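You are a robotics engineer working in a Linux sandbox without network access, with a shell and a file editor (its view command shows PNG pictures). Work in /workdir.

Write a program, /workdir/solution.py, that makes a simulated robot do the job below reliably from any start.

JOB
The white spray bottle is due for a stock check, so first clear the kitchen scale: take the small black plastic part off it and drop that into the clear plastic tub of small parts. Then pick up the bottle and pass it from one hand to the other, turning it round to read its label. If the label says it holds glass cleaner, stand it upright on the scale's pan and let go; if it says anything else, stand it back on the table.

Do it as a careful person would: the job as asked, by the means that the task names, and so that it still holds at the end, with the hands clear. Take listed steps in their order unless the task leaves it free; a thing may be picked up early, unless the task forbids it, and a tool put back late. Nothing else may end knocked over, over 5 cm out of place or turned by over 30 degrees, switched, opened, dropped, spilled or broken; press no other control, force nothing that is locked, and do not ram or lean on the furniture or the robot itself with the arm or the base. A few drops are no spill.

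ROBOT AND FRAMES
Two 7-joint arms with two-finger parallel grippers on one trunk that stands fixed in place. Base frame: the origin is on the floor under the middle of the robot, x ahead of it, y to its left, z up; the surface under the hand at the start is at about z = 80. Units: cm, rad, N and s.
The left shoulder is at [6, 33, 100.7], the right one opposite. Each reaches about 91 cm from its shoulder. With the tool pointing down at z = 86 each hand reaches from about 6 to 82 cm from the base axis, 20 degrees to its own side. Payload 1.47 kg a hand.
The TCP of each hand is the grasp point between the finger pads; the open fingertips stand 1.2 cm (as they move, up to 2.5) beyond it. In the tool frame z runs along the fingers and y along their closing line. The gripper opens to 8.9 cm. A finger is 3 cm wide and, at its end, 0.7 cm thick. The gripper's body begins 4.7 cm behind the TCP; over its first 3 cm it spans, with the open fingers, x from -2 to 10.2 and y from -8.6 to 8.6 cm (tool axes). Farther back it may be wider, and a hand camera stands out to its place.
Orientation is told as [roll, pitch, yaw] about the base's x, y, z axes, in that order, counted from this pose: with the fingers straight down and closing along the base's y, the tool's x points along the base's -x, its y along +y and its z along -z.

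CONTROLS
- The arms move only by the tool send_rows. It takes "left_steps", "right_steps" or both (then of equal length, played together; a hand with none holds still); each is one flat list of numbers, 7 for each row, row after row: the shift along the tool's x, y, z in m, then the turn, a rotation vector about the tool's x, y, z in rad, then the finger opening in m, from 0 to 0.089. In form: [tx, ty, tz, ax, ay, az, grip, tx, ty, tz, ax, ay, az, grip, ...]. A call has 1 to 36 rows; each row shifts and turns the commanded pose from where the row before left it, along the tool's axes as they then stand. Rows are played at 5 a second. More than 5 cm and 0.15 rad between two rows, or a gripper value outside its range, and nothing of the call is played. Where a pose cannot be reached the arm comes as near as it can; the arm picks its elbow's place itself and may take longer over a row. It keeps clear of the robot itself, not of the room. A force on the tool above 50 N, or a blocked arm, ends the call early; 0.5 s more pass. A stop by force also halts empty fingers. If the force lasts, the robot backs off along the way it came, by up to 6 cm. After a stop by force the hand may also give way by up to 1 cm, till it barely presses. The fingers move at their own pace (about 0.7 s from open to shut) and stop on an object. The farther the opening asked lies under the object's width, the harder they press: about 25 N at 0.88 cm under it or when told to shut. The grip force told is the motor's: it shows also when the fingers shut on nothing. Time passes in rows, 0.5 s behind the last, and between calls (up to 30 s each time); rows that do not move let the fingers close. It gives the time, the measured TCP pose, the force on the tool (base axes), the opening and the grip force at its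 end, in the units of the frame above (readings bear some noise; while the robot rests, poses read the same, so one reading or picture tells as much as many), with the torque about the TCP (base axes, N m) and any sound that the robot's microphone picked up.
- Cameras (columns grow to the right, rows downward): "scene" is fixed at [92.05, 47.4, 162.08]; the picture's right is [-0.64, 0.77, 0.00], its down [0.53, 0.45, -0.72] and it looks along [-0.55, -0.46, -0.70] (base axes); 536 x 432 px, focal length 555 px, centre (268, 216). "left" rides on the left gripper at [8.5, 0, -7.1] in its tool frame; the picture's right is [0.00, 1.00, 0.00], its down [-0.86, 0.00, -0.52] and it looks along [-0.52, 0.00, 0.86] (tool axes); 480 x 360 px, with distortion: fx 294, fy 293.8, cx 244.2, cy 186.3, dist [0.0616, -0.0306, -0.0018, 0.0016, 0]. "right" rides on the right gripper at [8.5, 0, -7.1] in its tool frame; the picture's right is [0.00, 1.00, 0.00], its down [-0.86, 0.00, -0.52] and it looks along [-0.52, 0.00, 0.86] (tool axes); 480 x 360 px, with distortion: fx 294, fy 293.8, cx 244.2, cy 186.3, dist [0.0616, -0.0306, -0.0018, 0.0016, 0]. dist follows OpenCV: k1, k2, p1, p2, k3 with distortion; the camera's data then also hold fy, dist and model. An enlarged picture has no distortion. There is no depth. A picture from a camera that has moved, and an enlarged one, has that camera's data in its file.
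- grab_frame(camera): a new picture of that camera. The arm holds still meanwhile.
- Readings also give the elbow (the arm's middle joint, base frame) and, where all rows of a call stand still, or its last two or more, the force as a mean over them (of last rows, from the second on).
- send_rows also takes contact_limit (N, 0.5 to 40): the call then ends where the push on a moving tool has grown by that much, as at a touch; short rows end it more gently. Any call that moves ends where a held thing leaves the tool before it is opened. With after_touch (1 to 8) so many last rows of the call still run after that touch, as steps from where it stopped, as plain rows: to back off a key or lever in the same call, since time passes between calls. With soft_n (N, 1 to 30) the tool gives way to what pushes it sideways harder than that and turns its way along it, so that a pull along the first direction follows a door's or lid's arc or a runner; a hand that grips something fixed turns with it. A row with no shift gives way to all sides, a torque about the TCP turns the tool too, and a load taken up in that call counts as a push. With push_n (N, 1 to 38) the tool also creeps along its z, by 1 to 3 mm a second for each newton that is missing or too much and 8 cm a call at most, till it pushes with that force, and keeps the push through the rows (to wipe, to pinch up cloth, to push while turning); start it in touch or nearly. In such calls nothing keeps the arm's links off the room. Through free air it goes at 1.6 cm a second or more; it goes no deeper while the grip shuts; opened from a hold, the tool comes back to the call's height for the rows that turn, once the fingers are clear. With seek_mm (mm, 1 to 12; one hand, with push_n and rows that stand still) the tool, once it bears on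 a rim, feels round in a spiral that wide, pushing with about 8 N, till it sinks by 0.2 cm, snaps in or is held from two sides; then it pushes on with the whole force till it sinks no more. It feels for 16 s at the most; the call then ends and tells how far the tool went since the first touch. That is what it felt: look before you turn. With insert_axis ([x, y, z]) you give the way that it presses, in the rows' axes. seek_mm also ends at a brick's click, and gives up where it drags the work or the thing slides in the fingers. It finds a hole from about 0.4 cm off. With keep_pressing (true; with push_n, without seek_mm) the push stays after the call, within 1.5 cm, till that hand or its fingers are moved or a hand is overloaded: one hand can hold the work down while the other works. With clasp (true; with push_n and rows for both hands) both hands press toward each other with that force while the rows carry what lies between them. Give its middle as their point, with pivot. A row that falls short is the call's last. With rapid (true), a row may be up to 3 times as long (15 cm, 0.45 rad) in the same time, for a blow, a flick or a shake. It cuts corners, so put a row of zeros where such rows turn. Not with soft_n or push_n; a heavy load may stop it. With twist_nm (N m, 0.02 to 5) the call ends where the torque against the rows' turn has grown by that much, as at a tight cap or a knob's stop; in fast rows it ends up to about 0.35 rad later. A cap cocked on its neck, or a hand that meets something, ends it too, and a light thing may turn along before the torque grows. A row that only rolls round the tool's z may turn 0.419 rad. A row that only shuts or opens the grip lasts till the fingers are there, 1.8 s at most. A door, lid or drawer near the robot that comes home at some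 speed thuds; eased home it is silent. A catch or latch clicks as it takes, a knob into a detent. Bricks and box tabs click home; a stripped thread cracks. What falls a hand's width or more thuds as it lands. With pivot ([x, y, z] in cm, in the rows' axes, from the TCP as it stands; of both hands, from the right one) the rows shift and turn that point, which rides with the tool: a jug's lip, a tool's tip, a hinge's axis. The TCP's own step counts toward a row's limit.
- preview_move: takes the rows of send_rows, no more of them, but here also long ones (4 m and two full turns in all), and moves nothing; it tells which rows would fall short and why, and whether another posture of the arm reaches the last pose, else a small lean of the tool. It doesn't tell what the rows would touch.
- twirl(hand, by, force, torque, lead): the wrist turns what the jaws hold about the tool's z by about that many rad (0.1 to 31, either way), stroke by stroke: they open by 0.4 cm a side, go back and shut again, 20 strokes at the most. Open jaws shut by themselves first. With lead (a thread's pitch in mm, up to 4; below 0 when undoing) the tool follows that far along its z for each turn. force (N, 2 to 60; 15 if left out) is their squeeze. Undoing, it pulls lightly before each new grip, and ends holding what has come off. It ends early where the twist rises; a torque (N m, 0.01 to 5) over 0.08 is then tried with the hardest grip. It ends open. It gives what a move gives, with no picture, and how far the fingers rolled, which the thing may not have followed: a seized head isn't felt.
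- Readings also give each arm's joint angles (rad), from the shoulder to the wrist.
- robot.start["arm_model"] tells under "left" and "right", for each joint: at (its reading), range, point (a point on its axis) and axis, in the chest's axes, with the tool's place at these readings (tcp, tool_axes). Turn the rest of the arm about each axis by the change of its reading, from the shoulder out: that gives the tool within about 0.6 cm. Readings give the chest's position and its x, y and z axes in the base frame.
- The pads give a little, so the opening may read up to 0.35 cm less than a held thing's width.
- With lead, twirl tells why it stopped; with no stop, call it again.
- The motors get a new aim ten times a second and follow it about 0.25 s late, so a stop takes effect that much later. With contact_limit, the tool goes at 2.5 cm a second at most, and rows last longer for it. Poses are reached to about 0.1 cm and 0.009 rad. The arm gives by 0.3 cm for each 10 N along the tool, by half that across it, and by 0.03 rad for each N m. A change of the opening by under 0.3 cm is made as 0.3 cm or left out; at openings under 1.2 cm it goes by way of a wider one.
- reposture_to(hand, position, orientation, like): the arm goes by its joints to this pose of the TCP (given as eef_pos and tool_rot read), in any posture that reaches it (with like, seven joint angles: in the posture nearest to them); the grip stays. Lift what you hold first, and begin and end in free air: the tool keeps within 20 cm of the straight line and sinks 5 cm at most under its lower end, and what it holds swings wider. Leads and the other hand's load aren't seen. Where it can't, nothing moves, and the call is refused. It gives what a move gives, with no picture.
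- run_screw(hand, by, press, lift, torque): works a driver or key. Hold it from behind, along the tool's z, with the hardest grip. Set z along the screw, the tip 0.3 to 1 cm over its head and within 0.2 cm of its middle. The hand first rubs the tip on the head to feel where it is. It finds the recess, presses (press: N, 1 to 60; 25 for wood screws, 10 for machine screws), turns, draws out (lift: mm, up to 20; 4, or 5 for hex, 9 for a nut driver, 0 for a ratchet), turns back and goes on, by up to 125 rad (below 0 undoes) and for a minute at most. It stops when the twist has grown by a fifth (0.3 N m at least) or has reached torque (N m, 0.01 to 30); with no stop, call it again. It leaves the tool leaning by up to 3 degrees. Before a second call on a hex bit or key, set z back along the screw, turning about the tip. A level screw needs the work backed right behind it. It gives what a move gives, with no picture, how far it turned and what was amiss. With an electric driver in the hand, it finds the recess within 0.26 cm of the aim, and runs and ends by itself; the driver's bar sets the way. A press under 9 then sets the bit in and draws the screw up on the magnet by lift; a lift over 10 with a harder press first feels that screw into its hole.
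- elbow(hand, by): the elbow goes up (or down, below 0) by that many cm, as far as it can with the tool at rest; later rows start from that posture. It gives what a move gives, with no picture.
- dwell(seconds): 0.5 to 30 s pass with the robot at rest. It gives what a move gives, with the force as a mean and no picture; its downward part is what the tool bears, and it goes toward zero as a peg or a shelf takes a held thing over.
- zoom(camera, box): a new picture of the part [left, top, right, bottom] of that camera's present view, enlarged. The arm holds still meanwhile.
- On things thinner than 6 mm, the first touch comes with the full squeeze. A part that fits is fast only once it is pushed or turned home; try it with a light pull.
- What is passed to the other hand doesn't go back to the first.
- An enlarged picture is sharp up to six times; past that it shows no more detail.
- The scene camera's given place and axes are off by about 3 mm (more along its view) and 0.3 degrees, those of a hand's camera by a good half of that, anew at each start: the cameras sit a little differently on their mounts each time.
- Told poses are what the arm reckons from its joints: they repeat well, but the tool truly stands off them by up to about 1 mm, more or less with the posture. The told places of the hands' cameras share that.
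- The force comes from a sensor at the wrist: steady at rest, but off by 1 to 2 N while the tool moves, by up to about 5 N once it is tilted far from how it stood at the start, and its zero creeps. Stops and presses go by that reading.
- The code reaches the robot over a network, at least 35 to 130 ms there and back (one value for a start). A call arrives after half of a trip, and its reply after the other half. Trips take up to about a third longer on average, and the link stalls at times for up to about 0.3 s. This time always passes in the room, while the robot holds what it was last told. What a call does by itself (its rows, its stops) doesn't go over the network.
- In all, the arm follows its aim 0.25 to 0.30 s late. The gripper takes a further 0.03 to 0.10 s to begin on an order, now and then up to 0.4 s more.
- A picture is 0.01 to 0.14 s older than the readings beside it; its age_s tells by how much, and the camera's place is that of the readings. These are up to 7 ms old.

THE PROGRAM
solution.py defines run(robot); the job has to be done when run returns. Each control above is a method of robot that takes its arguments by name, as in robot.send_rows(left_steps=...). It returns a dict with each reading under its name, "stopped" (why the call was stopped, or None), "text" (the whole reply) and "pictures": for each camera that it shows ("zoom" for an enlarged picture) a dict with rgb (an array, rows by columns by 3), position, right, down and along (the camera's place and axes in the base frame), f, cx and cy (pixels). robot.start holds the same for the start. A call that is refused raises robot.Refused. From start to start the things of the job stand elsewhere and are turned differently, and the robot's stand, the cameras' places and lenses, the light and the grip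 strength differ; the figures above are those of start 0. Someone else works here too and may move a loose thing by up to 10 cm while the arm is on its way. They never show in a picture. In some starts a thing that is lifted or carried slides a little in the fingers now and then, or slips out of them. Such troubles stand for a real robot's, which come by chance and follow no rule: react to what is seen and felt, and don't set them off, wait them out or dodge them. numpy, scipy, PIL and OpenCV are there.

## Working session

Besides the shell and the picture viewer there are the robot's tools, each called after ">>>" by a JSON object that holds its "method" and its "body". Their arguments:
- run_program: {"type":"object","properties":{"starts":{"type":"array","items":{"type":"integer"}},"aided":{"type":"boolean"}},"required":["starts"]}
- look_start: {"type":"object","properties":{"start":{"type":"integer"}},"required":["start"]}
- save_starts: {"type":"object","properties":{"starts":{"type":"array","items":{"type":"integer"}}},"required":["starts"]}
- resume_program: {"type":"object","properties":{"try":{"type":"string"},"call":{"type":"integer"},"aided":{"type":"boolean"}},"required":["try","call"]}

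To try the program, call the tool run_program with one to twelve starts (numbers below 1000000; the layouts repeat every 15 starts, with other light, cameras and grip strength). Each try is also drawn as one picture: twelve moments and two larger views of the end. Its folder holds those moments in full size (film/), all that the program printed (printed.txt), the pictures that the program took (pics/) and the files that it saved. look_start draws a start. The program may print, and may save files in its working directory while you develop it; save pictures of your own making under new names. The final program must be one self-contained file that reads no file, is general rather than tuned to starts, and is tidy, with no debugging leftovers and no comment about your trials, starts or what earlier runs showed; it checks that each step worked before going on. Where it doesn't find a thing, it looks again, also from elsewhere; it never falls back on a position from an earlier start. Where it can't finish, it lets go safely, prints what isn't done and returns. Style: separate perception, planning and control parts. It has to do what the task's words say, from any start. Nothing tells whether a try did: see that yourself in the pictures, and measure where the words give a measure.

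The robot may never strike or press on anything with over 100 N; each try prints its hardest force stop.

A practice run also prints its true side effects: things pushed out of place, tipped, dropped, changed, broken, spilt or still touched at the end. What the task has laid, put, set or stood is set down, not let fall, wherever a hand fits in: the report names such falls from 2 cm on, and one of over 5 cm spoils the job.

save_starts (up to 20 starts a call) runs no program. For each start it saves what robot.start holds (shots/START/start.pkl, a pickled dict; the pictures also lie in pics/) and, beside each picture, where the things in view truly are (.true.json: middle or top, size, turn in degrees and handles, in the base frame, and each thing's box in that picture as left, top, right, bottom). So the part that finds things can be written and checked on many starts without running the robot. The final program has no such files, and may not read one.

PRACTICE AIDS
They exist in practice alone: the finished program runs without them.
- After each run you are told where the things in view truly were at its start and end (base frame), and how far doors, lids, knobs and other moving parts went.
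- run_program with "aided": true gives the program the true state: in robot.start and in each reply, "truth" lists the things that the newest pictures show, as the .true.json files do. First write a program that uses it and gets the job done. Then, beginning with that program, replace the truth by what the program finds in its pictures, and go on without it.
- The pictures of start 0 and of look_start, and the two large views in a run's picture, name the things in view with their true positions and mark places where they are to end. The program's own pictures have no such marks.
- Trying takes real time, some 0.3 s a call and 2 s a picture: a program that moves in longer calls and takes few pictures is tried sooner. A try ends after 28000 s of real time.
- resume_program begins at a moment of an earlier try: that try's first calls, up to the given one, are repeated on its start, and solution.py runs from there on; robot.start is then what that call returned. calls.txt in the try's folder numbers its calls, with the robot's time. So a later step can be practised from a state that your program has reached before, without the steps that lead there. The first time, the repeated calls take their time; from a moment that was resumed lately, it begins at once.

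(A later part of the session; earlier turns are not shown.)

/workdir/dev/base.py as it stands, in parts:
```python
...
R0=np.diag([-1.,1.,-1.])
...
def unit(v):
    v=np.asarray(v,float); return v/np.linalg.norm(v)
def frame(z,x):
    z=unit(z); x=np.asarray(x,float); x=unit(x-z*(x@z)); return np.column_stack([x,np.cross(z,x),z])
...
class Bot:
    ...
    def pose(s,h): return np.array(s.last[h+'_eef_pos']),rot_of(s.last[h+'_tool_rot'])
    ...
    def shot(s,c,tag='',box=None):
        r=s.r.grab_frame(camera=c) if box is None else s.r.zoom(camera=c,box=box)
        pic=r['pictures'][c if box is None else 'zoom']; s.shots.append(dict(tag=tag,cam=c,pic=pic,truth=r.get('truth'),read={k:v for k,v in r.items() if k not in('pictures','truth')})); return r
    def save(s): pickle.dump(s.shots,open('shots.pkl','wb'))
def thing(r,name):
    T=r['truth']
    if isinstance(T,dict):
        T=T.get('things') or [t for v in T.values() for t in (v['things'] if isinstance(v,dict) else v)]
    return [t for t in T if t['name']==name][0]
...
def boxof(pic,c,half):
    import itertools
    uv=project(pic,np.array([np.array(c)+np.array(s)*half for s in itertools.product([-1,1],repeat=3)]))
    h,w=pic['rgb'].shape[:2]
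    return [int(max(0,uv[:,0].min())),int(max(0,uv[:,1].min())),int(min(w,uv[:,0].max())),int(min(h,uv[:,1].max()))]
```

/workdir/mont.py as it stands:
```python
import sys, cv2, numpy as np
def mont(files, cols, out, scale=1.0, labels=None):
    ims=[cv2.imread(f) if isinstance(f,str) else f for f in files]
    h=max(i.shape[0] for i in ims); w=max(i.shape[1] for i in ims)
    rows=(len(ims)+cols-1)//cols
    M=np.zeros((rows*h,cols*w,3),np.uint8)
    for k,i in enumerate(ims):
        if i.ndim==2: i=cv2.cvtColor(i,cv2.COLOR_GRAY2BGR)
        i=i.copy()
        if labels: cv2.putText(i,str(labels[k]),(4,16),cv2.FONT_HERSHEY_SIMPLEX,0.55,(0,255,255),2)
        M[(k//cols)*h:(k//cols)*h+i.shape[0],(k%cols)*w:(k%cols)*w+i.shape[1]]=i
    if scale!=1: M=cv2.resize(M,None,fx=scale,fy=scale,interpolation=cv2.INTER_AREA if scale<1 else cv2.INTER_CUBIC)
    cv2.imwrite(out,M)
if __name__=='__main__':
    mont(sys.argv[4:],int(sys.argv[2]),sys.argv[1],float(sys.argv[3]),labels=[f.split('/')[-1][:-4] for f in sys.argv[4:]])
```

View /workdir/view/a.png

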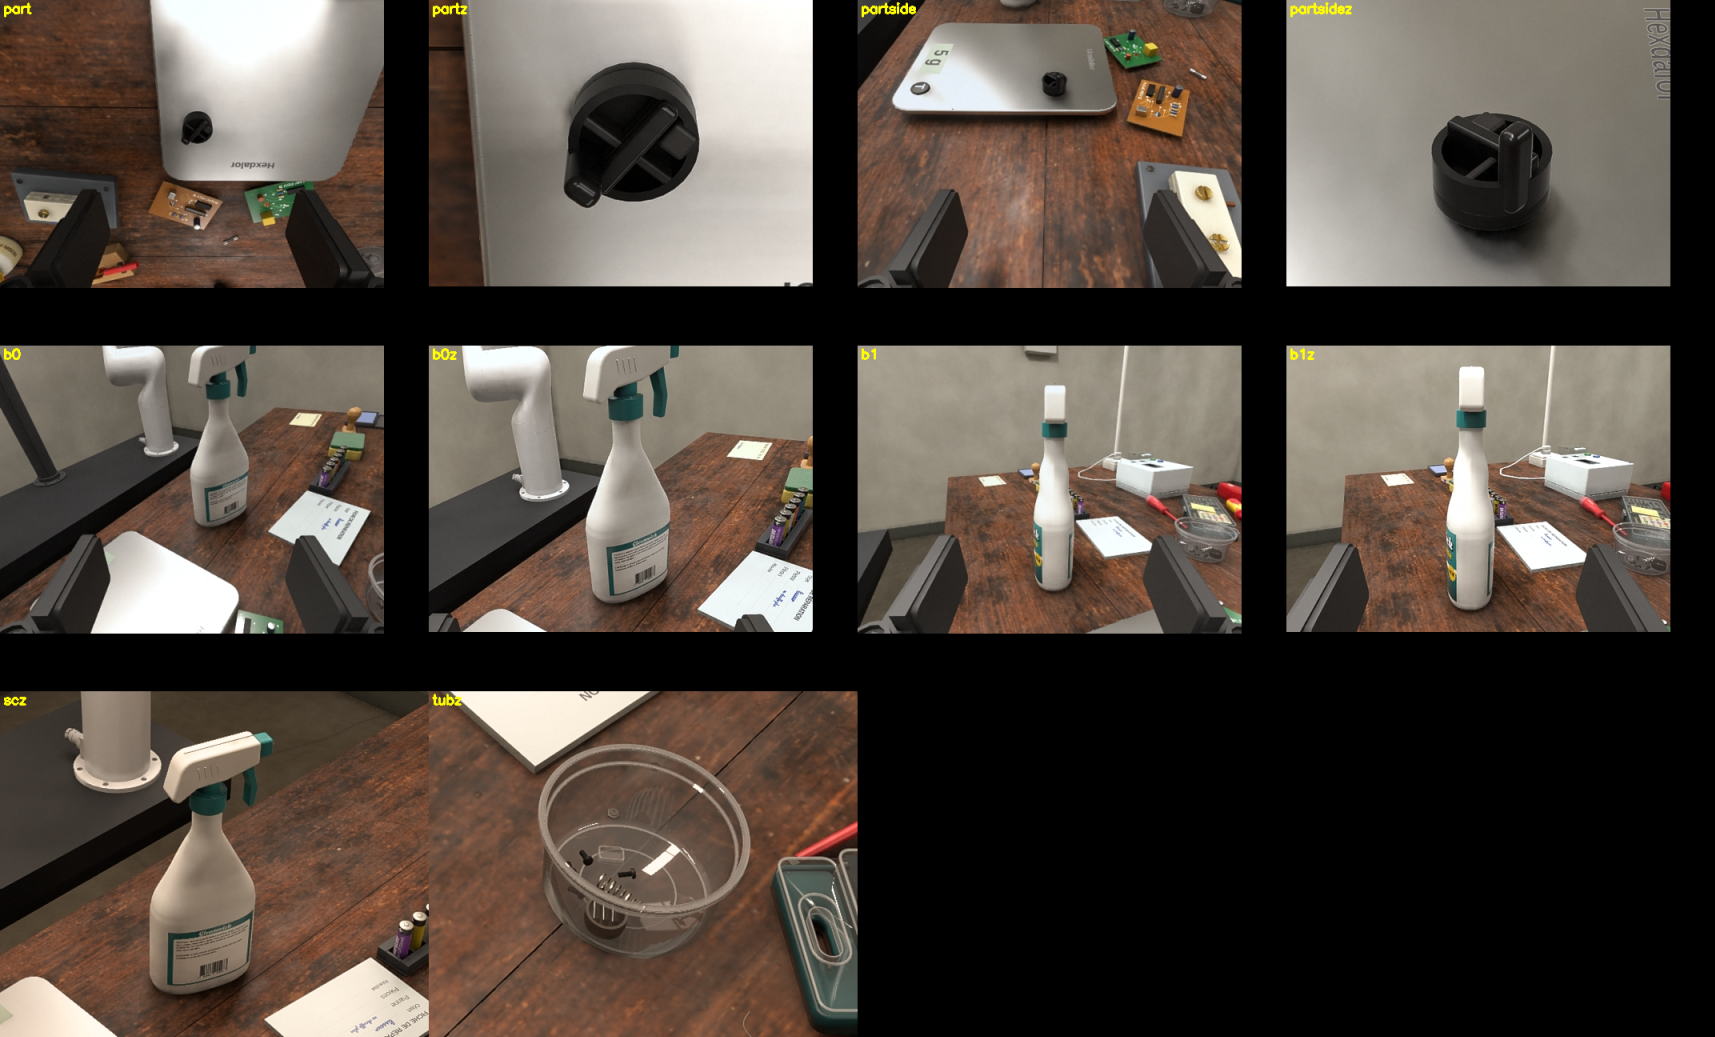

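```bash
cd /workdir; cat > dev/kin.py <<'E'
import numpy as np, pickle
from base import *
def axrot(a,t):
    K=np.array([[0,-a[2],a[1]],[a[2],0,-a[0]],[-a[1],a[0],0]]); return np.eye(3)+np.sin(t)*K+(1-np.cos(t))*K@K
class Kin:
    def __init__(s,start,h):
        m=start['arm_model'][h]; C=np.array(start['chest axes']).T; o=np.array(start['chest position'])
        s.at=np.array(m['at']); s.lim=np.array(m['range']); s.pt=np.array(m['point'])@C.T+o; s.ax=np.array([unit(a) for a in np.array(m['axis'])@C.T])
        s.tcp=C@np.array(m['tcp'])+o; s.R=Rot.from_matrix(C@np.array(m['tool_axes']).T).as_matrix()
    def fk(s,q):
        R=np.eye(3); t=np.zeros(3); P=[];A=[]
        for i in range(7):
            p=R@s.pt[i]+t; a=R@s.ax[i]; P.append(p);A.append(a)
            Q=axrot(a,q[i]-s.at[i]); R=Q@R; t=Q@(t-p)+p
        return R@s.tcp+t,R@s.R,np.array(P),np.array(A)
    def ik(s,q,p,R,n=60,margin=0.05):
        q=np.array(q,float)
        for k in range(n):
            x,Q,P,A=s.fk(q); e=np.r_[(p-x)/30,Rot.from_matrix(R@Q.T).as_rotvec()]
            if np.linalg.norm(e)<1e-3: break
            J=np.vstack([np.cross(A,x-P).T/30,A.T])
            dq=J.T@np.linalg.solve(J@J.T+0.003*np.eye(6),e); dq*=min(1,0.3/np.abs(dq).max())
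            q=np.clip(q+dq,s.lim[:,0]+margin,s.lim[:,1]-margin)
        return q,np.linalg.norm(e[:3])*30,np.linalg.norm(e[3:])
    def follow(s,q,way):
        p,R,_,_=s.fk(q); worst=0
        for p2,R2 in way:
            rv=Rot.from_matrix(R.T@R2).as_rotvec(); n=max(1,int(max(np.linalg.norm(p2-p)/4,np.linalg.norm(rv)/0.2)))
            for i in range(1,n+1):
                q,ep,er=s.ik(q,p+(p2-p)*i/n,R@Rot.from_rotvec(rv*i/n).as_matrix()); worst=max(worst,ep+10*er)
            p,R=p2,R2
        return q,worst
def lean(az,tilt,cam_out=True):
    d=np.array([np.cos(az),np.sin(az),0]); z=d*np.sin(tilt)+[0,0,-np.cos(tilt)]; x=d*np.cos(tilt)+[0,0,np.sin(tilt)]
    return frame(z,x if cam_out else -x)
E
cd dev; python3 -c "
from kin import *
np.set_printoptions(precision=2,suppress=True,linewidth=200)
s=pickle.load(open('../shots/0/start.pkl','rb')); K=Kin(s,'right'); L=Kin(s,'left')
print('tub')
for tub in [(79.2,2.3),(79.2,7.3),(74.2,7.3),(84,7)]:
  az=np.arctan2(tub[1]+33,tub[0]-6)
  for t in [20,30,40,50,60]:
    q,w=K.follow(K.at,[(np.array([*tub,86.]),lean(az,np.radians(t),False))]); print(tub,t,q,round(w,2))
print('side grasp')
for P in [(45,-20),(45,-10),(55,-10),(55,-20),(45,5),(42,10)]:
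  for az in [45,70,90]:
    for t in [60,75,90]:
      a=np.radians(az); p=np.array([*P,92.])
      q,w=K.follow(K.at,[(np.array([42,-20,110.]),lean(np.radians(100),0)),(np.array([42,-20,110.]),lean(a,0.3)),(p,lean(a,np.radians(t)))]); print(P,az,t,q,round(w,2),K.fk(q)[2][[3,4]].ravel())
"

```

```text
tub
(79.2, 2.3) 20 [ 0.42  1.37  0.25  0.29 -0.26  1.13 -3.  ] 1.66
(79.2, 2.3) 30 [ 0.32  1.06  0.24  0.95 -0.3   0.63 -3.  ] 0.02
(79.2, 2.3) 40 [ 0.37  0.97  0.11  1.21 -0.22  0.27 -3.  ] 0.01
(79.2, 2.3) 50 [ 0.42  0.95  0.02  1.35 -0.16 -0.04 -3.  ] 0.01
(79.2, 2.3) 60 [ 0.47  1.   -0.06  1.41 -0.11 -0.32 -3.  ] 0.02
(79.2, 7.3) 20 [ 0.49  1.41  0.13  0.22 -0.14  1.13 -3.  ] 3.95
(79.2, 7.3) 30 [ 0.39  1.3   0.41  0.53 -0.47  0.84 -3.  ] 0.13
(79.2, 7.3) 40 [ 0.41  1.08  0.15  1.01 -0.25  0.37 -3.  ] 0.01
(79.2, 7.3) 50 [ 0.46  1.04  0.04  1.18 -0.18  0.04 -3.  ] 0.01
(79.2, 7.3) 60 [ 0.51  1.08 -0.04  1.25 -0.12 -0.24 -3.  ] 0.01
(74.2, 7.3) 20 [ 0.39  1.14  0.38  0.74 -0.4   0.96 -3.  ] 0.04
(74.2, 7.3) 30 [ 0.41  0.95  0.2   1.15 -0.26  0.54 -3.  ] 0.01
(74.2, 7.3) 40 [ 0.46  0.88  0.09  1.36 -0.2   0.21 -3.  ] 0.01
(74.2, 7.3) 50 [ 0.52  0.88 -0.    1.48 -0.15 -0.1  -3.  ] 0.01
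(74.2, 7.3) 60 [ 0.57  0.94 -0.07  1.53 -0.1  -0.38 -3.  ] 0.02
(84, 7) 20 [ 0.47  1.43  0.07  0.21 -0.07  1.09 -3.  ] 7.61
(84, 7) 30 [ 0.46  1.43  0.12  0.28 -0.13  0.89 -3.  ] 4.69
(84, 7) 40 [ 0.45  1.48  0.21  0.26 -0.24  0.7  -3.  ] 1.78
(84, 7) 50 [ 0.41  1.3   0.14  0.72 -0.27  0.26 -3.  ] 0.01
(84, 7) 60 [ 0.45  1.28  0.02  0.87 -0.16 -0.05 -3.  ] 0.01
side grasp
(45, -20) 45 60 [ 1.38 -0.93 -1.31  3.    0.27 -0.37 -1.25] 0.01 [  6.63 -56.2  119.36  23.94 -30.86 102.28]
(45, -20) 45 75 [ 1.45 -1.33 -1.68  3.04  0.01 -0.54 -1.52] 0.02 [  7.79 -62.03 107.11  22.7  -31.57  98.01]
(45, -20) 45 90 [ 1.32 -1.72 -2.02  3.01 -0.26 -0.43 -1.8 ] 0.02 [  3.56 -61.91  93.97  22.31 -32.22  93.72]
(45, -20) 70 60 [ 1.24 -0.69 -1.26  2.7   0.85  0.45 -2.02] 0.01 [  5.03 -51.18 124.25  31.81 -36.2  107.19]
(45, -20) 70 75 [ 1.34 -0.97 -1.5   2.71  0.87  0.43 -2.25] 0.01 [  5.52 -57.58 117.5   31.72 -39.23 103.01]
(45, -20) 70 90 [ 1.37 -1.22 -1.71  2.68  0.84  0.5  -2.44] 0.01 [  5.62 -61.27 110.05  31.94 -41.52  97.79]
(45, -20) 90 60 [ 1.06  0.07 -1.24  2.39  1.14  1.34 -2.42] 0.01 [ 12.21 -32.1  129.79  39.99 -38.52 109.29]
(45, -20) 90 75 [ 0.81  0.41 -1.14  2.35  1.39  1.81 -2.64] 0.02 [ 18.87 -26.39 126.71  41.36 -42.13 104.82]
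(45, -20) 90 90 [ 1.81 -0.7  -2.06  2.36  0.95  1.22 -2.51] 0.02 [ 15.38 -52.12 121.51  40.5  -44.69  98.12]
(45, -10) 45 60 [ 1.95 -0.68 -1.48  2.91  0.19 -0.69 -0.87] 0.02 [ 17.56 -47.89 123.74  24.05 -22.76 100.08]
(45, -10) 45 75 [ 2.15 -1.04 -1.84  2.92 -0.16 -1.04 -1.06] 0.0 [ 24.45 -52.08 114.19  22.77 -22.87  94.78]
(45, -10) 45 90 [ 2.16 -1.43 -2.08  2.85 -0.58 -1.13 -1.27] 0.02 [ 26.07 -54.95 102.2   22.41 -22.32  89.75]
(45, -10) 70 60 [ 1.66 -0.67 -1.27  2.63  1.33  0.19 -2.26] 0.03 [ 12.55 -49.37 124.69  33.   -25.83 108.54]
(45, -10) 70 75 [ 1.75 -1.29 -1.45  2.66  1.24 -0.08 -2.57] 0.02 [ 16.2  -59.61 109.34  33.55 -29.45 104.56]
(45, -10) 70 90 [ 1.68 -1.6  -1.64  2.68  1.06  0.01 -2.7 ] 0.02 [ 14.41 -61.55  99.61  33.48 -32.07  98.86]
(45, -10) 90 60 [ 1.07  0.02 -0.95  2.42  1.31  1.12 -2.34] 0.01 [ 11.55 -31.75 129.91  39.54 -28.74 108.92]
(45, -10) 90 75 [ 1.09  0.32 -1.12  2.41  1.58  1.6  -2.56] 0.01 [ 15.49 -25.04 127.76  40.82 -32.2  104.51]
(45, -10) 90 90 [ 0.89  0.56 -0.99  2.39  1.75  2.   -2.68] 0.02 [ 20.8  -21.81 123.97  41.66 -34.69  98.82]
(55, -10) 45 60 [ 2.14 -0.96 -1.58  2.55  0.57 -0.58 -1.44] 0.02 [ 23.31 -50.43 117.53  34.2  -20.15 103.47]
(55, -10) 45 75 [ 2.13 -1.3  -1.74  2.63  0.04 -0.77 -1.38] 0.02 [ 25.37 -54.47 107.82  32.6  -21.86  96.98]
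(55, -10) 45 90 [ 2.08 -1.66 -1.89  2.59 -0.41 -0.78 -1.45] 0.0 [ 24.48 -55.96  96.42  32.21 -22.12  91.08]
(55, -10) 70 60 [ 1.08  0.22 -0.94  2.28  1.66  0.99 -2.26] 0.01 [ 14.2  -26.67 128.6   43.01 -25.82 108.53]
(55, -10) 70 75 [ 1.15  0.47 -1.13  2.34  1.97  1.46 -2.43] 0.02 [ 16.53 -21.12 125.88  42.7  -29.32 103.95]
(55, -10) 70 90 [ 2.11 -0.8  -1.97  2.29  1.59  0.79 -2.81] 0.01 [ 21.65 -49.95 119.52  44.24 -32.36  99.18]
(55, -10) 90 60 [ 0.75  0.39 -0.74  2.05  1.41  1.36 -2.3 ] 0.03 [ 19.14 -25.62 126.36  49.35 -28.84 108.74]
(55, -10) 90 75 [ 0.69  0.54 -0.78  2.05  1.63  1.66 -2.45] 0.02 [ 22.37 -24.28 123.97  50.14 -32.33 104.04]
(55, -10) 90 90 [ 0.6   0.7  -0.74  2.03  1.81  1.95 -2.54] 0.02 [ 26.   -23.59 120.63  50.68 -34.69  98.25]
(55, -20) 45 60 [ 1.73 -0.96 -1.49  2.63  0.59 -0.32 -1.59] 0.01 [ 14.99 -55.56 117.93  34.56 -29.69 104.49]
(55, -20) 45 75 [ 1.71 -1.38 -1.65  2.7   0.19 -0.46 -1.64] 0.01 [ 15.1  -60.91 105.71  32.88 -31.4   98.93]
(55, -20) 45 90 [ 1.62 -1.78 -1.83  2.69 -0.13 -0.4  -1.78] 0.01 [ 12.37 -61.12  93.23  32.29 -32.2   93.59]
(55, -20) 70 60 [ 1.09  0.34 -1.25  2.29  1.56  1.3  -2.31] 0.02 [ 15.67 -25.34 127.78  43.32 -35.76 108.8 ]
(55, -20) 70 75 [ 1.86 -0.57 -1.92  2.32  1.26  0.8  -2.44] 0.01 [ 15.62 -48.15 124.45  42.76 -39.32 104.  ]
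(55, -20) 70 90 [ 1.79 -0.94 -1.9   2.31  1.18  0.78 -2.58] 0.01 [ 16.28 -55.93 116.67  42.74 -41.81  98.42]
(55, -20) 90 60 [ 0.64  0.45 -0.89  2.02  1.32  1.57 -2.4 ] 0.01 [ 21.12 -26.8  125.57  49.86 -38.58 109.18]
(55, -20) 90 75 [ 0.53  0.62 -0.88  1.99  1.52  1.87 -2.51] 0.02 [ 25.03 -26.53 122.65  50.53 -42.26 104.32]
(55, -20) 90 90 [ 0.41  0.77 -0.8   1.95  1.67  2.12 -2.58] 0.02 [ 28.59 -27.36 119.24  50.94 -44.69  98.42]
(45, 5) 45 60 [ 2.99 -0.41 -2.09  2.59  0.34 -0.79 -0.52] 0.02 [ 20.55 -30.63 126.56  24.89  -9.79  98.62]
(45, 5) 45 75 [ 3.   -0.79 -2.12  2.58  0.11 -1.24 -0.68] 0.03 [ 29.12 -31.69 119.41  23.69  -9.57  92.68]
(45, 5) 45 90 [ 3.   -1.14 -2.16  2.48 -0.24 -1.51 -0.87] 0.03 [ 34.21 -32.51 110.2   23.43  -8.34  87.12]
(45, 5) 70 60 [ 1.44  0.08 -0.77  2.36  2.03  0.57 -2.35] 0.01 [ 10.46 -27.36 129.58  33.54 -10.73 108.98]
(45, 5) 70 75 [ 1.86  0.35 -1.31  2.49  2.34  1.11 -2.48] 0.02 [  7.65 -20.58 127.69  33.   -14.36 104.2 ]
(45, 5) 70 90 [ 2.85 -0.35 -2.36  2.47  2.3   1.11 -3.  ] 0.09 [ 20.06 -33.33 126.94  35.65 -17.87  99.54]
(45, 5) 90 60 [ 1.07  0.18 -0.57  2.26  1.6   0.93 -2.26] 0.02 [ 13.08 -26.03 128.75  39.14 -13.96 108.54]
(45, 5) 90 75 [ 1.09  0.3  -0.71  2.3   1.86  1.28 -2.48] 0.03 [ 14.78 -23.44 127.48  40.34 -17.3  104.2 ]
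(45, 5) 90 90 [ 1.07  0.5  -0.75  2.32  2.06  1.68 -2.6 ] 0.03 [ 17.5  -19.41 124.55  41.08 -19.69  98.53]
(42, 10) 45 60 [ 1.25  0.27 -0.31  2.55  0.15 -0.71  0.04] 0.02 [ 11.59 -21.47 127.56  24.41  -8.02  97.76]
(42, 10) 45 75 [ 1.59  0.62 -0.71  2.54  0.08 -1.14  0.39] 0.02 [  9.08 -12.78 122.31  25.89 -10.19  91.59]
(42, 10) 45 90 [ 1.64  0.95 -0.75  2.43  0.29 -1.46  0.59] 0.01 [  7.87  -6.72 114.53  27.52 -10.43  85.66]
(42, 10) 70 60 [ 1.46  0.12 -0.65  2.31  2.19  0.48 -2.39] 0.03 [ 10.   -25.67 129.26  30.8   -5.72 109.19]
(42, 10) 70 75 [ 1.8   0.26 -1.08  2.44  2.47  0.93 -2.59] 0.02 [  8.3  -22.4  128.41  30.69  -9.47 104.64]
(42, 10) 70 90 [ 1.76  0.5  -1.07  2.52  2.72  1.43 -2.6 ] 0.03 [  7.36 -16.06 125.13  29.88 -11.86  98.51]
(42, 10) 90 60 [ 1.13  0.18 -0.48  2.25  1.7   0.82 -2.25] 0.03 [ 12.37 -25.17 128.69  36.1   -8.98 108.5 ]
(42, 10) 90 75 [ 1.18  0.28 -0.63  2.31  1.97  1.16 -2.5 ] 0.03 [ 13.54 -22.95 127.68  37.43 -12.28 104.26]
(42, 10) 90 90 [ 1.18  0.47 -0.7   2.33  2.17  1.58 -2.62] 0.02 [ 15.5  -18.8  125.07  38.19 -14.69  98.58]
```

```bash
cd /workdir; cat >> dev/base.py <<'E'
def lean(az,tilt,cam_out=True):
    d=np.array([np.cos(az),np.sin(az),0]); z=d*np.sin(tilt)+[0,0,-np.cos(tilt)]; x=d*np.cos(tilt)+[0,0,np.sin(tilt)]
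    return frame(z,x if cam_out else -x)
def Rz(a): return Rot.from_rotvec([0,0,a]).as_matrix()
def wrap(a): return (a+np.pi)%(2*np.pi)-np.pi
E
cat > dev/e2.py <<'E'
def run(robot):
    b=Bot(robot)
    try: go(robot,b)
    finally: b.save()
def go(robot,b):
    def T(name,cam='scene'):
        r=b.shot(cam,name)
        try: t=thing(r,name)
        except IndexError: print('  not seen',name); return None
        print('  ',name,t.get('centre',t.get('top')),t['yaw'],t.get('tilt')); return t
    def hold(h,g,n=1):
        b.grip[h]=g; b.last=robot.send_rows(**{h+'_steps':[0,0,0,0,0,0,g/100]*n}); print(h,'grip',b.last[h+'_grip_width'],b.last[h+'_grip_force'],b.last[h+'_force'],b.last['stopped'])
    part=np.array(thing(robot.start,'swivel housing')['centre']); pan=np.array(thing(robot.start,'kitchen scale pan')['top']); tub=np.array(thing(robot.start,'plastic tub')['centre'])
    p,R=b.pose('left'); b.go('left',[(np.array([p[0],p[1],122.]),R),(np.array([32,25,124.]),R0)])
    b.go('right',[(part+[0,0,10],R0)],grip=5)
    part=np.array(T('swivel housing','right')['centre'])
    g=np.array([*part[:2],83.3])
    b.go('right',[(g+[0,0,6],R0),(g,R0)],step=2); hold('right',0)
    b.go('right',[(g+[0,0,6],R0)],step=2)
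    T('swivel housing','right')
    tub=np.array(T('plastic tub')['centre']); az=np.arctan2(tub[1]+33,tub[0]-6); Rt=lean(az*0.6,np.radians(35),False)
    b.go('right',[(tub+[0,0,8],Rt)]); T('swivel housing','right'); tub=np.array(T('plastic tub')['centre'])
    b.go('right',[(tub+[0,0,3],Rt)],step=2); hold('right',4.5); T('swivel housing','right')
    b.go('right',[(tub+[0,0,10],Rt),(np.array([45,-20,105.]),R0)],grip=None); hold('right',8.9)
    T('swivel housing')
    def bottle():
        t=T('spray bottle'); y=np.radians(t['yaw'])+np.pi; u=np.array([np.cos(y),np.sin(y),0]); return np.array(t['centre'])-u*0.8-[0,0,13.5],y
    c,y=bottle()
    # tool x along the nozzle or the tail
    opts=[(abs(wrap(y+k*np.pi-np.pi-1.2)),k) for k in (0,1)]; k=min(opts)[1]
    psi=1.2+wrap(y+k*np.pi-np.pi-1.2)
    if psi<0.0: psi+=np.pi
    print('psi',psi)
    def turn_to(P,a,cur):
        n=int(abs(a-cur)/1.0)+1; p,_=b.pose('left'); return [(p+(P-p)*i/n,Rz(cur+(a-cur)*i/n)@R0) for i in range(1,n+1)]
    b.go('left',turn_to(c+[0,0,40],psi,0))
    b.shot('left','above')
    c2,y2=bottle(); psi2=psi+wrap(y2-y); c,y=c2,y2
    b.go('left',turn_to(c+[0,0,33],psi2,psi)+[(c+[0,0,25],Rz(psi2)@R0)],step=2); psi=psi2
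    b.shot('left','pregrip')
    hold('left',0)
    b.go('left',[(c+[0,0,29],Rz(psi)@R0)],step=1.5); b.shot('left','held'); bottle()
    H=np.array([45,10,109.]); rel=y-psi
    want=np.pi/2-rel; want=2.6+wrap(want-2.6); print('want',want)
    b.go('left',turn_to(H,want,psi)); psi=want; bottle()
    Rs=lean(np.pi/2,np.radians(70)); G=H-[0,1.0,15]
    b.go('right',[(np.array([45,-22,105.]),lean(np.pi/2,0.3)),(G+[0,-20,4],Rs)])
    for d in (-1.57,0,1.57,0):
        b.go('left',turn_to(H,want+d,psi)); psi=want+d
        r=b.shot('right',f'turn{d}'); b.shot('right',f'turnz{d}',boxof(r['pictures']['right'],H-[0,0,19],np.array([5,3,6])))
    bottle()
    b.go('right',[(G-Rs[:,2]*8,Rs),(G,Rs)],step=2); b.shot('right','pre2'); hold('right',0); bottle()
    hold('left',6); b.go('left',[(H+[0,0,12],Rz(psi)@R0)]); bottle(); b.shot('right','held2')
    pan=np.array(thing(b.shot('scene','pan'),'kitchen scale pan')['top'])
    D=pan+[0,-1,10]
    b.go('right',[(D+[0,0,2.2],Rs)]); bottle()
    b.go('right',[(D+[0,0,-1],Rs)],step=1,contact_limit=4); bottle()
    hold('right',8.9); p,R=b.pose('right'); b.go('right',[(p-Rs[:,2]*12,Rs)]); bottle()
E
cat dev/base.py dev/e2.py > solution.py
```

```text
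(no output)
```

>>> {"method": "run_program", "body": {"starts": [0], "aided": true}}

```text
start 0: the program ran to its end; ended at 69 s after 59 calls; force stops 0; side effects: none; picture: runs/004_start0/film.png
truly, at the start (base frame, cm): swivel housing middle [47.7, -18.8, 82.9], turned -74.0 degrees; plastic tub middle [74.2, 2.3, 82.4], turned -137.0 degrees; spray bottle middle [49.8, 29.1, 93.5], turned 121.0 degrees; kitchen scale pan top [49.8, -15.0, 81.8], turned -90.0 degrees; spray bottle trigger middle [51.7, 25.9, 102.5], turned to -0.0 degrees (shut 0.0, open 20.0); kitchen scale tare button middle [39.4, -20.5, 81.9], slid to -0.0 (shut 0.0, open 0.2); kitchen scale middle [48.0, -15.0, 80.9], turned -90.0 degrees; rechargeable battery middle [60.8, 22.6, 82.8], turned -15.0 degrees; rechargeable battery middle [61.0, 24.8, 82.8], turned -38.0 degrees; lamp driver board middle [62.5, -11.0, 80.9], turned -71.0 degrees; rechargeable battery middle [61.1, 26.9, 82.8], turned -61.0 degrees
truly, at the end (base frame, cm): swivel housing middle [73.3, 3.6, 81.4], turned -99.0 degrees; plastic tub middle [74.3, 2.4, 82.4], turned -136.0 degrees; spray bottle middle [50.0, -15.1, 95.3], turned -90.0 degrees; spray bottle trigger middle [50.0, -11.4, 104.3], turned to -0.0 degrees (shut 0.0, open 20.0); kitchen scale tare button middle [39.4, -20.5, 81.9], slid to -0.0 (shut 0.0, open 0.2); kitchen scale middle [48.0, -15.0, 80.9], turned -90.0 degrees; terminal block middle [62.5, -34.0, 81.3], turned -97.0 degrees; radio board middle [63.5, -21.5, 80.9], turned -114.0 degrees; lamp driver board middle [62.5, -11.0, 80.9], turned -71.0 degrees; stripped cable end middle [73.1, -30.7, 82.0], turned -70.0 degrees; cleaning brush middle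 [61.5, -48.0, 81.7], turned -78.0 degrees; sooted glass fuse middle [69.6, -15.8, 80.3], turned -55.0 degrees; cable lug block middle [74.0, -33.0, 81.2], turned -70.0 degrees; hinge cap middle [74.8, 0.0, 80.9], turned -144.0 degrees; coil spring middle [74.6, 1.4, 80.8], turned -180.0 degrees; rechargeable battery middle [60.8, 22.6, 82.8], turned -15.0 degrees
truly, parts that move: spray bottle trigger turns from 0 (shut) to 20 (open) degrees: -0 at the start, -0 to -0 on the way, -0 at the end; kitchen scale tare button slides from 0 (shut) to 2 (open) mm: -0 at the start, -0 to -0 on the way, -0 at the end; slotted terminal screw turns from 0 (shut) to 340 (open) degrees: 0 at the start, 0 to 0 on the way, 0 at the end; cross-head terminal screw turns from 0 (shut) to 340 (open) degrees: 0 at the start, 0 to 0 on the way, 0 at the end; bit case lid turns from 0 (shut) to 150 (open) degrees: -0 at the start, -0 to -0 on the way, -0 at the end; bit case latch turns from 0 (shut) to 75 (open) degrees: 0 at the start, 0 to 0 on the way, 0 at the end
, 0.0, 0.0] w 8.87 0.0 []
left grip 2.39 25.3 [-0.7, -0.5, 2.0] None
left t 30.8 err [ 0.04 -0.04 -0.15] 0.005 [0.407, -0.152, -0.3, 1.848, -0.047, 1.44, -0.911] F [0.2, -0.1, -8.2] [0.07, 0.06, 0.0] w 2.39 25.2 []
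   spray bottle [49.8, 29.1, 97.2] 121.0 1
want 4.71238898038469
left t 35.6 err [-0.02 -0.03  0.21] 0.004 [0.401, -0.087, 0.124, 1.778, 0.012, 1.447, 2.093] F [-0.2, -0.3, -7.8] [0.02, -0.03, 0.0] w 2.39 24.9 []
   spray bottle [45.1, 10.5, 97.5] -90.0 2
right t 40.4 err [ 0.06  0.01 -0.11] 0.007 [0.435, -0.052, -0.41, 2.412, 1.326, 1.29, -2.323] F [-0.6, 0.4, 0.1] [0.06, -0.07, -0.16] w 8.83 0.1 []
left t 43.8 err [-0.05  0.02  0.02] 0.005 [0.443, -0.084, 0.086, 1.78, 0.007, 1.45, 0.527] F [0.4, -0.4, -8.3] [0.05, 0.06, 0.0] w 2.39 24.6 []
left t 47.5 err [ 0.02 -0.02  0.01] 0.005 [0.368, -0.087, 0.154, 1.784, 0.017, 1.443, 2.094] F [0.1, -0.1, -8.0] [-0.01, 0.02, 0.0] w 2.39 24.5 []
left t 51.4 err [-0.02 -0.02 -0.01] 0.01 [-1.253, -0.841, 1.162, 1.733, 0.77, 1.747, 3.056] F [0.1, 0.5, -7.5] [-0.03, 0.01, 0.01] w 2.39 24.5 []
left t 54.8 err [-0.01  0.    0.05] 0.008 [-1.063, -0.511, 1.244, 1.754, 0.485, 1.571, 1.712] F [0.2, -0.1, -7.8] [-0.01, 0.0, -0.01] w 2.39 24.8 []
   spray bottle [44.9, 10.3, 96.9] -90.0 4
right t 57.9 err [-0.04 -0.02 -0.07] 0.006 [0.668, 0.209, -0.124, 2.215, 1.754, 0.969, -2.374] F [-1.0, 0.0, 0.1] [0.07, -0.1, -0.2] w 8.83 0.1 []
right grip 5.6 24.5 [-1.4, 0.0, 0.3] None
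   spray bottle [45.0, 10.4, 96.9] -90.0 3
left grip 5.97 0.1 [0.6, -0.3, -0.2] None
left t 62.3 err [-0.03  0.09  0.05] 0.004 [-1.358, -0.387, 1.457, 1.265, 0.408, 1.897, 1.801] F [0.2, 0.0, 0.0] [0.0, 0.04, -0.01] w 5.97 0.0 []
   spray bottle [45.0, 10.4, 96.7] -90.0 4
right t 64.8 err [ 0.01 -0.08 -0.01] 0.005 [0.337, 0.213, -0.473, 2.229, 1.307, 1.463, -2.431] F [-0.5, 0.9, -2.1] [0.01, -0.07, -0.13] w 5.6 24.5 []
   spray bottle [49.9, -14.7, 96.9] -90.0 3
STOP stopped in row 4 (right hand): the force on the tool changed by as much as was asked; the commanded pose now lies on the row's line, as far along as the tool got
right t 66.5 err [ 0.1  -0.06  1.55] 0.004 [0.325, 0.257, -0.463, 2.227, 1.328, 1.468, -2.471] F [-0.5, 0.2, -0.3] [-0.05, -0.11, -0.2] w 5.6 24.8 []
   spray bottle [50.0, -15.0, 95.3] -90.0 0
right grip 8.83 0.1 [-0.9, 0.1, 0.2] None
right t 69.3 err [ 0.03 -0.05 -0.07] 0.004 [0.141, 0.258, -0.567, 2.096, 1.134, 1.698, -2.442] F [-0.8, 0.1, 0.4] [0.03, -0.09, -0.18] w 8.83 0.1 []
   spray bottle [50.0, -15.1, 95.3] -90.0 0
```

View /workdir/runs/004_start0/film.png

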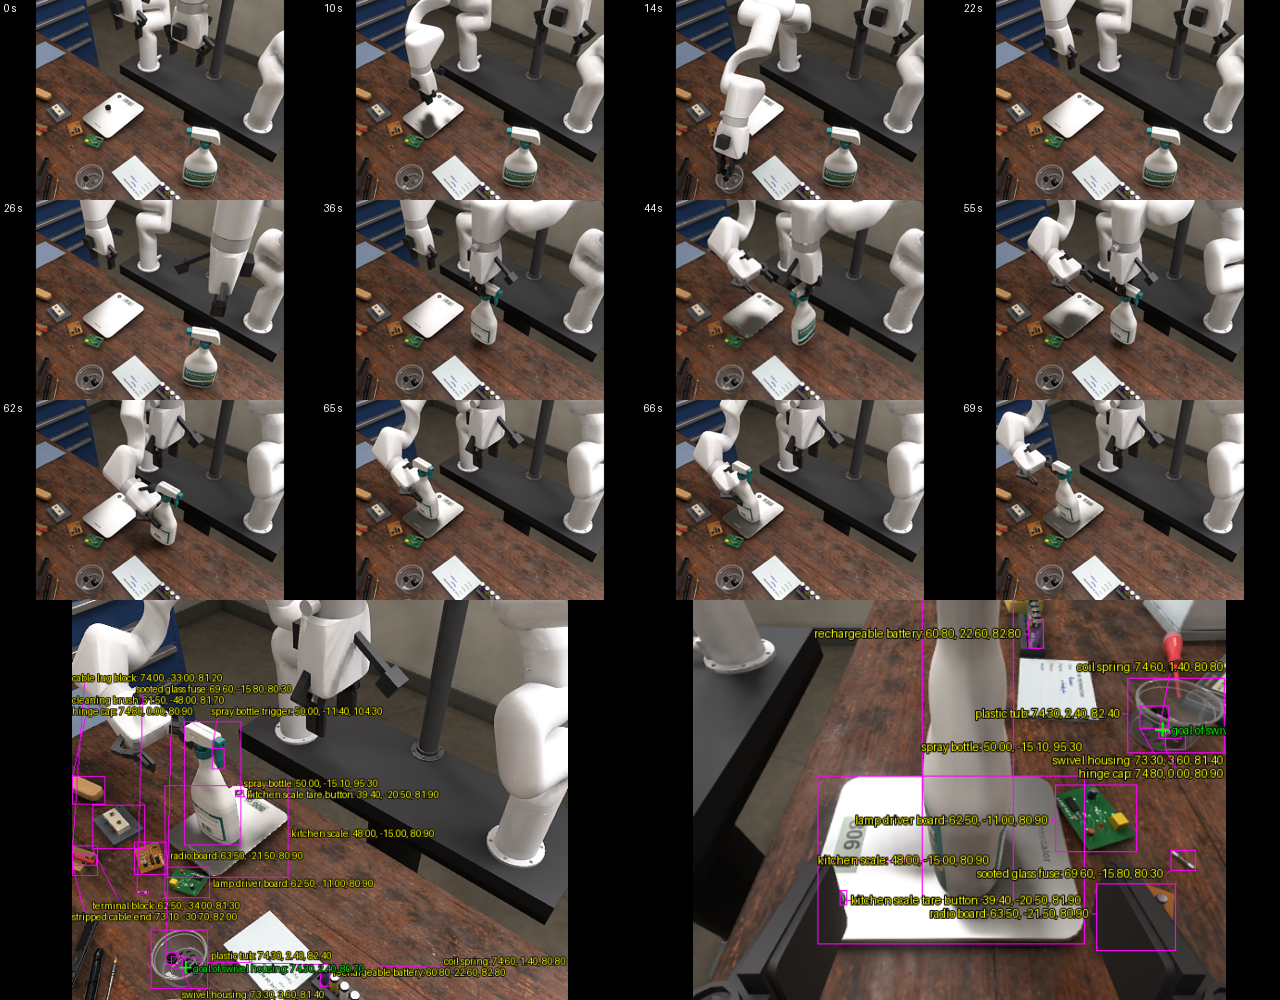

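```bash
cd /workdir; head -32 runs/004_start0/printed.txt | cut -c1-200; python3 -c "
import pickle
from mont import mont
S=pickle.load(open('runs/004_start0/shots.pkl','rb'))
S=[s for s in S if s['cam']!='scene']
print([s['tag'] for s in S])
mont([s['pic']['rgb'][...,::-1] for s in S],5,'view/a.png',labels=[s['tag'] for s in S],scale=0.72)
"
```

```text
left t 2.0 err [-0.05 -0.02  0.03] 0.003 [0.833, -0.539, -0.29, 1.691, -0.159, 1.967, -2.62] F [0.1, 0.0, -0.2] [0.0, 0.02, 0.0] w 8.87 0.2 []
right t 4.3 err [ 0.04  0.03 -0.04] 0.005 [0.901, -0.058, -0.565, 2.21, -0.033, 0.983, -2.786] F [-0.3, -0.2, 0.0] [0.04, -0.05, 0.0] w 5.0 0.0 []
   swivel housing [47.7, -18.8, 82.9] -74.0 0
right t 6.7 err [0.1  0.15 0.78] 0.007 [0.869, 0.115, -0.539, 2.323, 0.087, 0.716, -2.873] F [-4.5, -0.2, 16.4] [-0.01, 0.32, 0.0] w 4.56 2.2 []
right grip 2.56 24.4 [-4.0, -3.4, 19.3] None
right t 9.6 err [-0.26  0.01 -0.98] 0.004 [0.866, 0.007, -0.534, 2.293, 0.002, 0.84, -2.812] F [-0.1, -0.2, -0.4] [0.02, -0.02, 0.0] w 2.56 24.9 []
   swivel housing [47.3, -18.8, 87.1] -77.0 3
   plastic tub [74.2, 2.3, 82.4] -137.0 0
right t 13.5 err [-0.01 -0.04 -0.09] 0.005 [0.616, 0.754, -0.166, 1.4, -0.061, 0.405, -2.848] F [-0.6, 1.3, 0.4] [-0.13, -0.03, -0.14] w 2.56 24.6 []
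   swivel housing [74.8, 2.4, 89.2] -61.0 35
   plastic tub [74.2, 2.3, 82.4] -137.0 0
right t 15.5 err [-0.04  0.23  0.04] 0.003 [0.586, 0.829, -0.127, 1.415, -0.138, 0.309, -2.78] F [-0.6, 1.4, 0.4] [-0.14, -0.03, -0.16] w 2.56 24.8 []
right grip 4.52 0.0 [-0.7, 1.4, 0.9] None
   swivel housing [73.3, 3.6, 81.4] -99.0 104
right t 20.5 err [-0.01 -0.18 -0.04] 0.01 [0.51, -0.243, -0.169, 2.054, -0.044, 1.319, -2.794] F [-0.1, 0.1, -0.1] [-0.01, -0.03, -0.01] w 4.52 0.0 []
right grip 8.83 0.2 [-0.3, 0.2, -0.2] None
   swivel housing [73.3, 3.6, 81.4] -99.0 103
   spray bottle [49.8, 29.1, 93.5] 121.0 0
psi 2.111848394913139
left t 25.9 err [-0.04 -0.07 -0.09] 0.004 [0.422, -0.049, -0.33, 1.417, -0.016, 1.772, -0.946] F [0.2, -0.3, 0.0] [0.04, 0.03, 0.0] w 8.87 0.1 []
   spray bottle [49.8, 29.1, 93.5] 121.0 0
left t 28.2 err [0.08 0.12 0.06] 0.005 [0.407, -0.159, -0.309, 1.965, -0.051, 1.325, -0.913] F [0.0, -0.1, 0.1] [0.02, 0.0, 0.0] w 8.87 0.0 []
left grip 2.39 25.3 [-0.7, -0.5, 2.0] None
left t 30.8 err [ 0.04 -0.04 -0.15] 0.005 [0.407, -0.152, -0.3, 1.848, -0.047, 1.44, -0.911] F [0.2, -0.1, -8.2] [0.07, 0.06, 0.0] w 2.39 25.2 []
   spray bottle [49.8, 29.1, 97.2] 121.0 1
want 4.71238898038469
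left t 35.6 err [-0.02 -0.03  0.21] 0.004 [0.401, -0.087, 0.124, 1.778, 0.012, 1.447, 2.093] F [-0.2, -0.3, -7.8] [0.02, -0.03, 0.0] w 2.39 24.9 []
   spray bottle [45.1, 10.5, 97.5] -90.0 2
right t 40.4 err [ 0.06  0.01 -0.11] 0.007 [0.435, -0.052, -0.41, 2.412, 1.326, 1.29, -2.323] F [-0.6, 0.4, 0.1] [0.06, -0.07, -0.16] w 8.83 0.1 []
left t 43.8 err [-0.05  0.02  0.02] 0.005 [0.443, -0.084, 0.086, 1.78, 0.007, 1.45, 0.527] F [0.4, -0.4, -8.3] [0.05, 0.06, 0.0] w 2.39 24.6 []
left t 47.5 err [ 0.02 -0.02  0.01] 0.005 [0.368, -0.087, 0.154, 1.784, 0.017, 1.443, 2.094] F [0.1, -0.1, -8.0] [-0.01, 0.02, 0.0] w 2.39 24.5 []
left t 51.4 err [-0.02 -0.02 -0.01] 0.01 [-1.253, -0.841, 1.162, 1.733, 0.77, 1.747, 3.056] F [0.1, 0.5, -7.5] [-0.03, 0.01, 0.01] w 2.39 24.5 []
['swivel housing', 'swivel housing', 'swivel housing', 'swivel housing', 'above', 'pregrip', 'held', 'turn-1.57', 'turnz-1.57', 'turn0', 'turnz0', 'turn1.57', 'turnz1.57', 'turn0', 'turnz0', 'pre2', 'held2']
```

View /workdir/view/a.png

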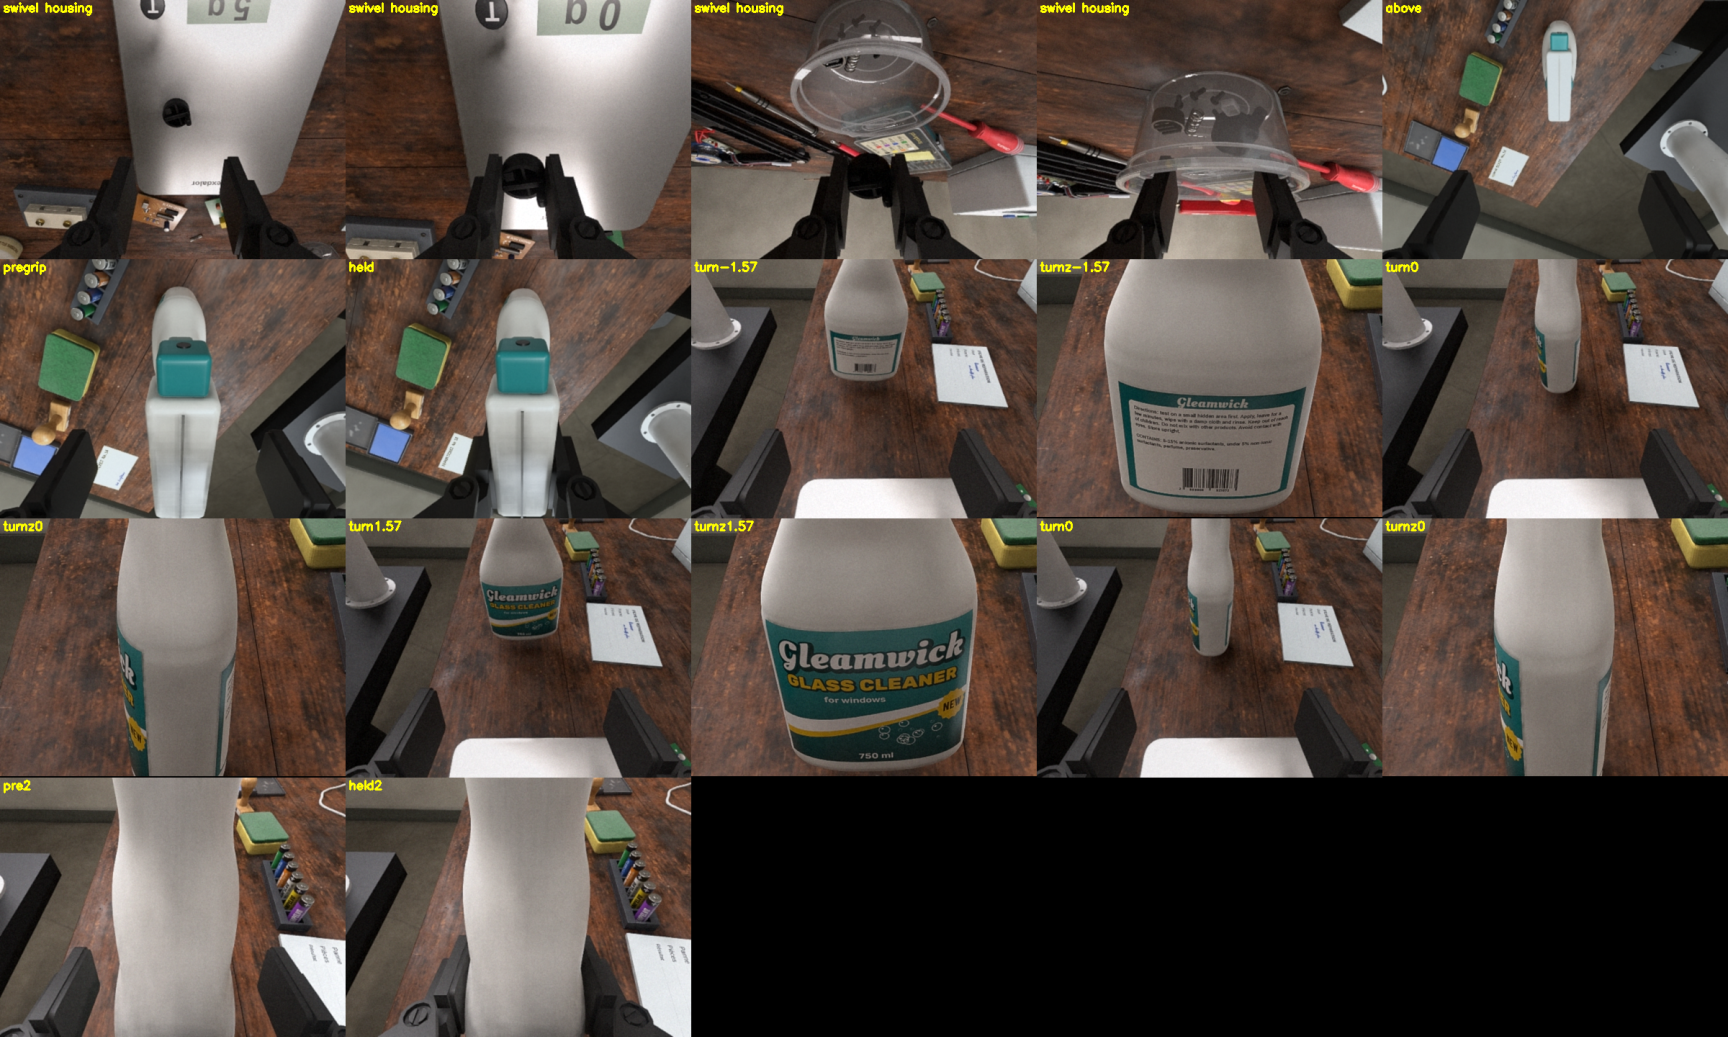

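```bash
cd /workdir; sed -i 's/g=np.array(\[\*part\[:2\],83.3\])/g=np.array([*part[:2],84.55])/; s/(tub+\[0,0,3\],Rt)/(tub+[0,0,3.5],Rt)/' dev/e2.py
cat > dev/quiet.py <<'E'
import builtins
_LOG=open('log.txt','w')
def print(*a,**k): builtins.print(*a,**k,file=_LOG,flush=True)
E
python3 - <<'E'
s=open('/workdir/dev/e2.py').read()
s=s.replace("for d in (-1.57,0,1.57,0):","for d in (-1.57,0):").replace("; b.shot('right',f'turnz{d}',boxof(r['pictures']['right'],H-[0,0,19],np.array([5,3,6])))","")
s=s.replace("    def T(name,cam='scene'):\n        r=b.shot(cam,name)","    def T(name,cam='scene'):\n        r=b.shot(cam,name)")
open('/workdir/dev/e2.py','w').write(s)
E
cat dev/quiet.py dev/base.py dev/e2.py > solution.py
```

```text
(no output)
```

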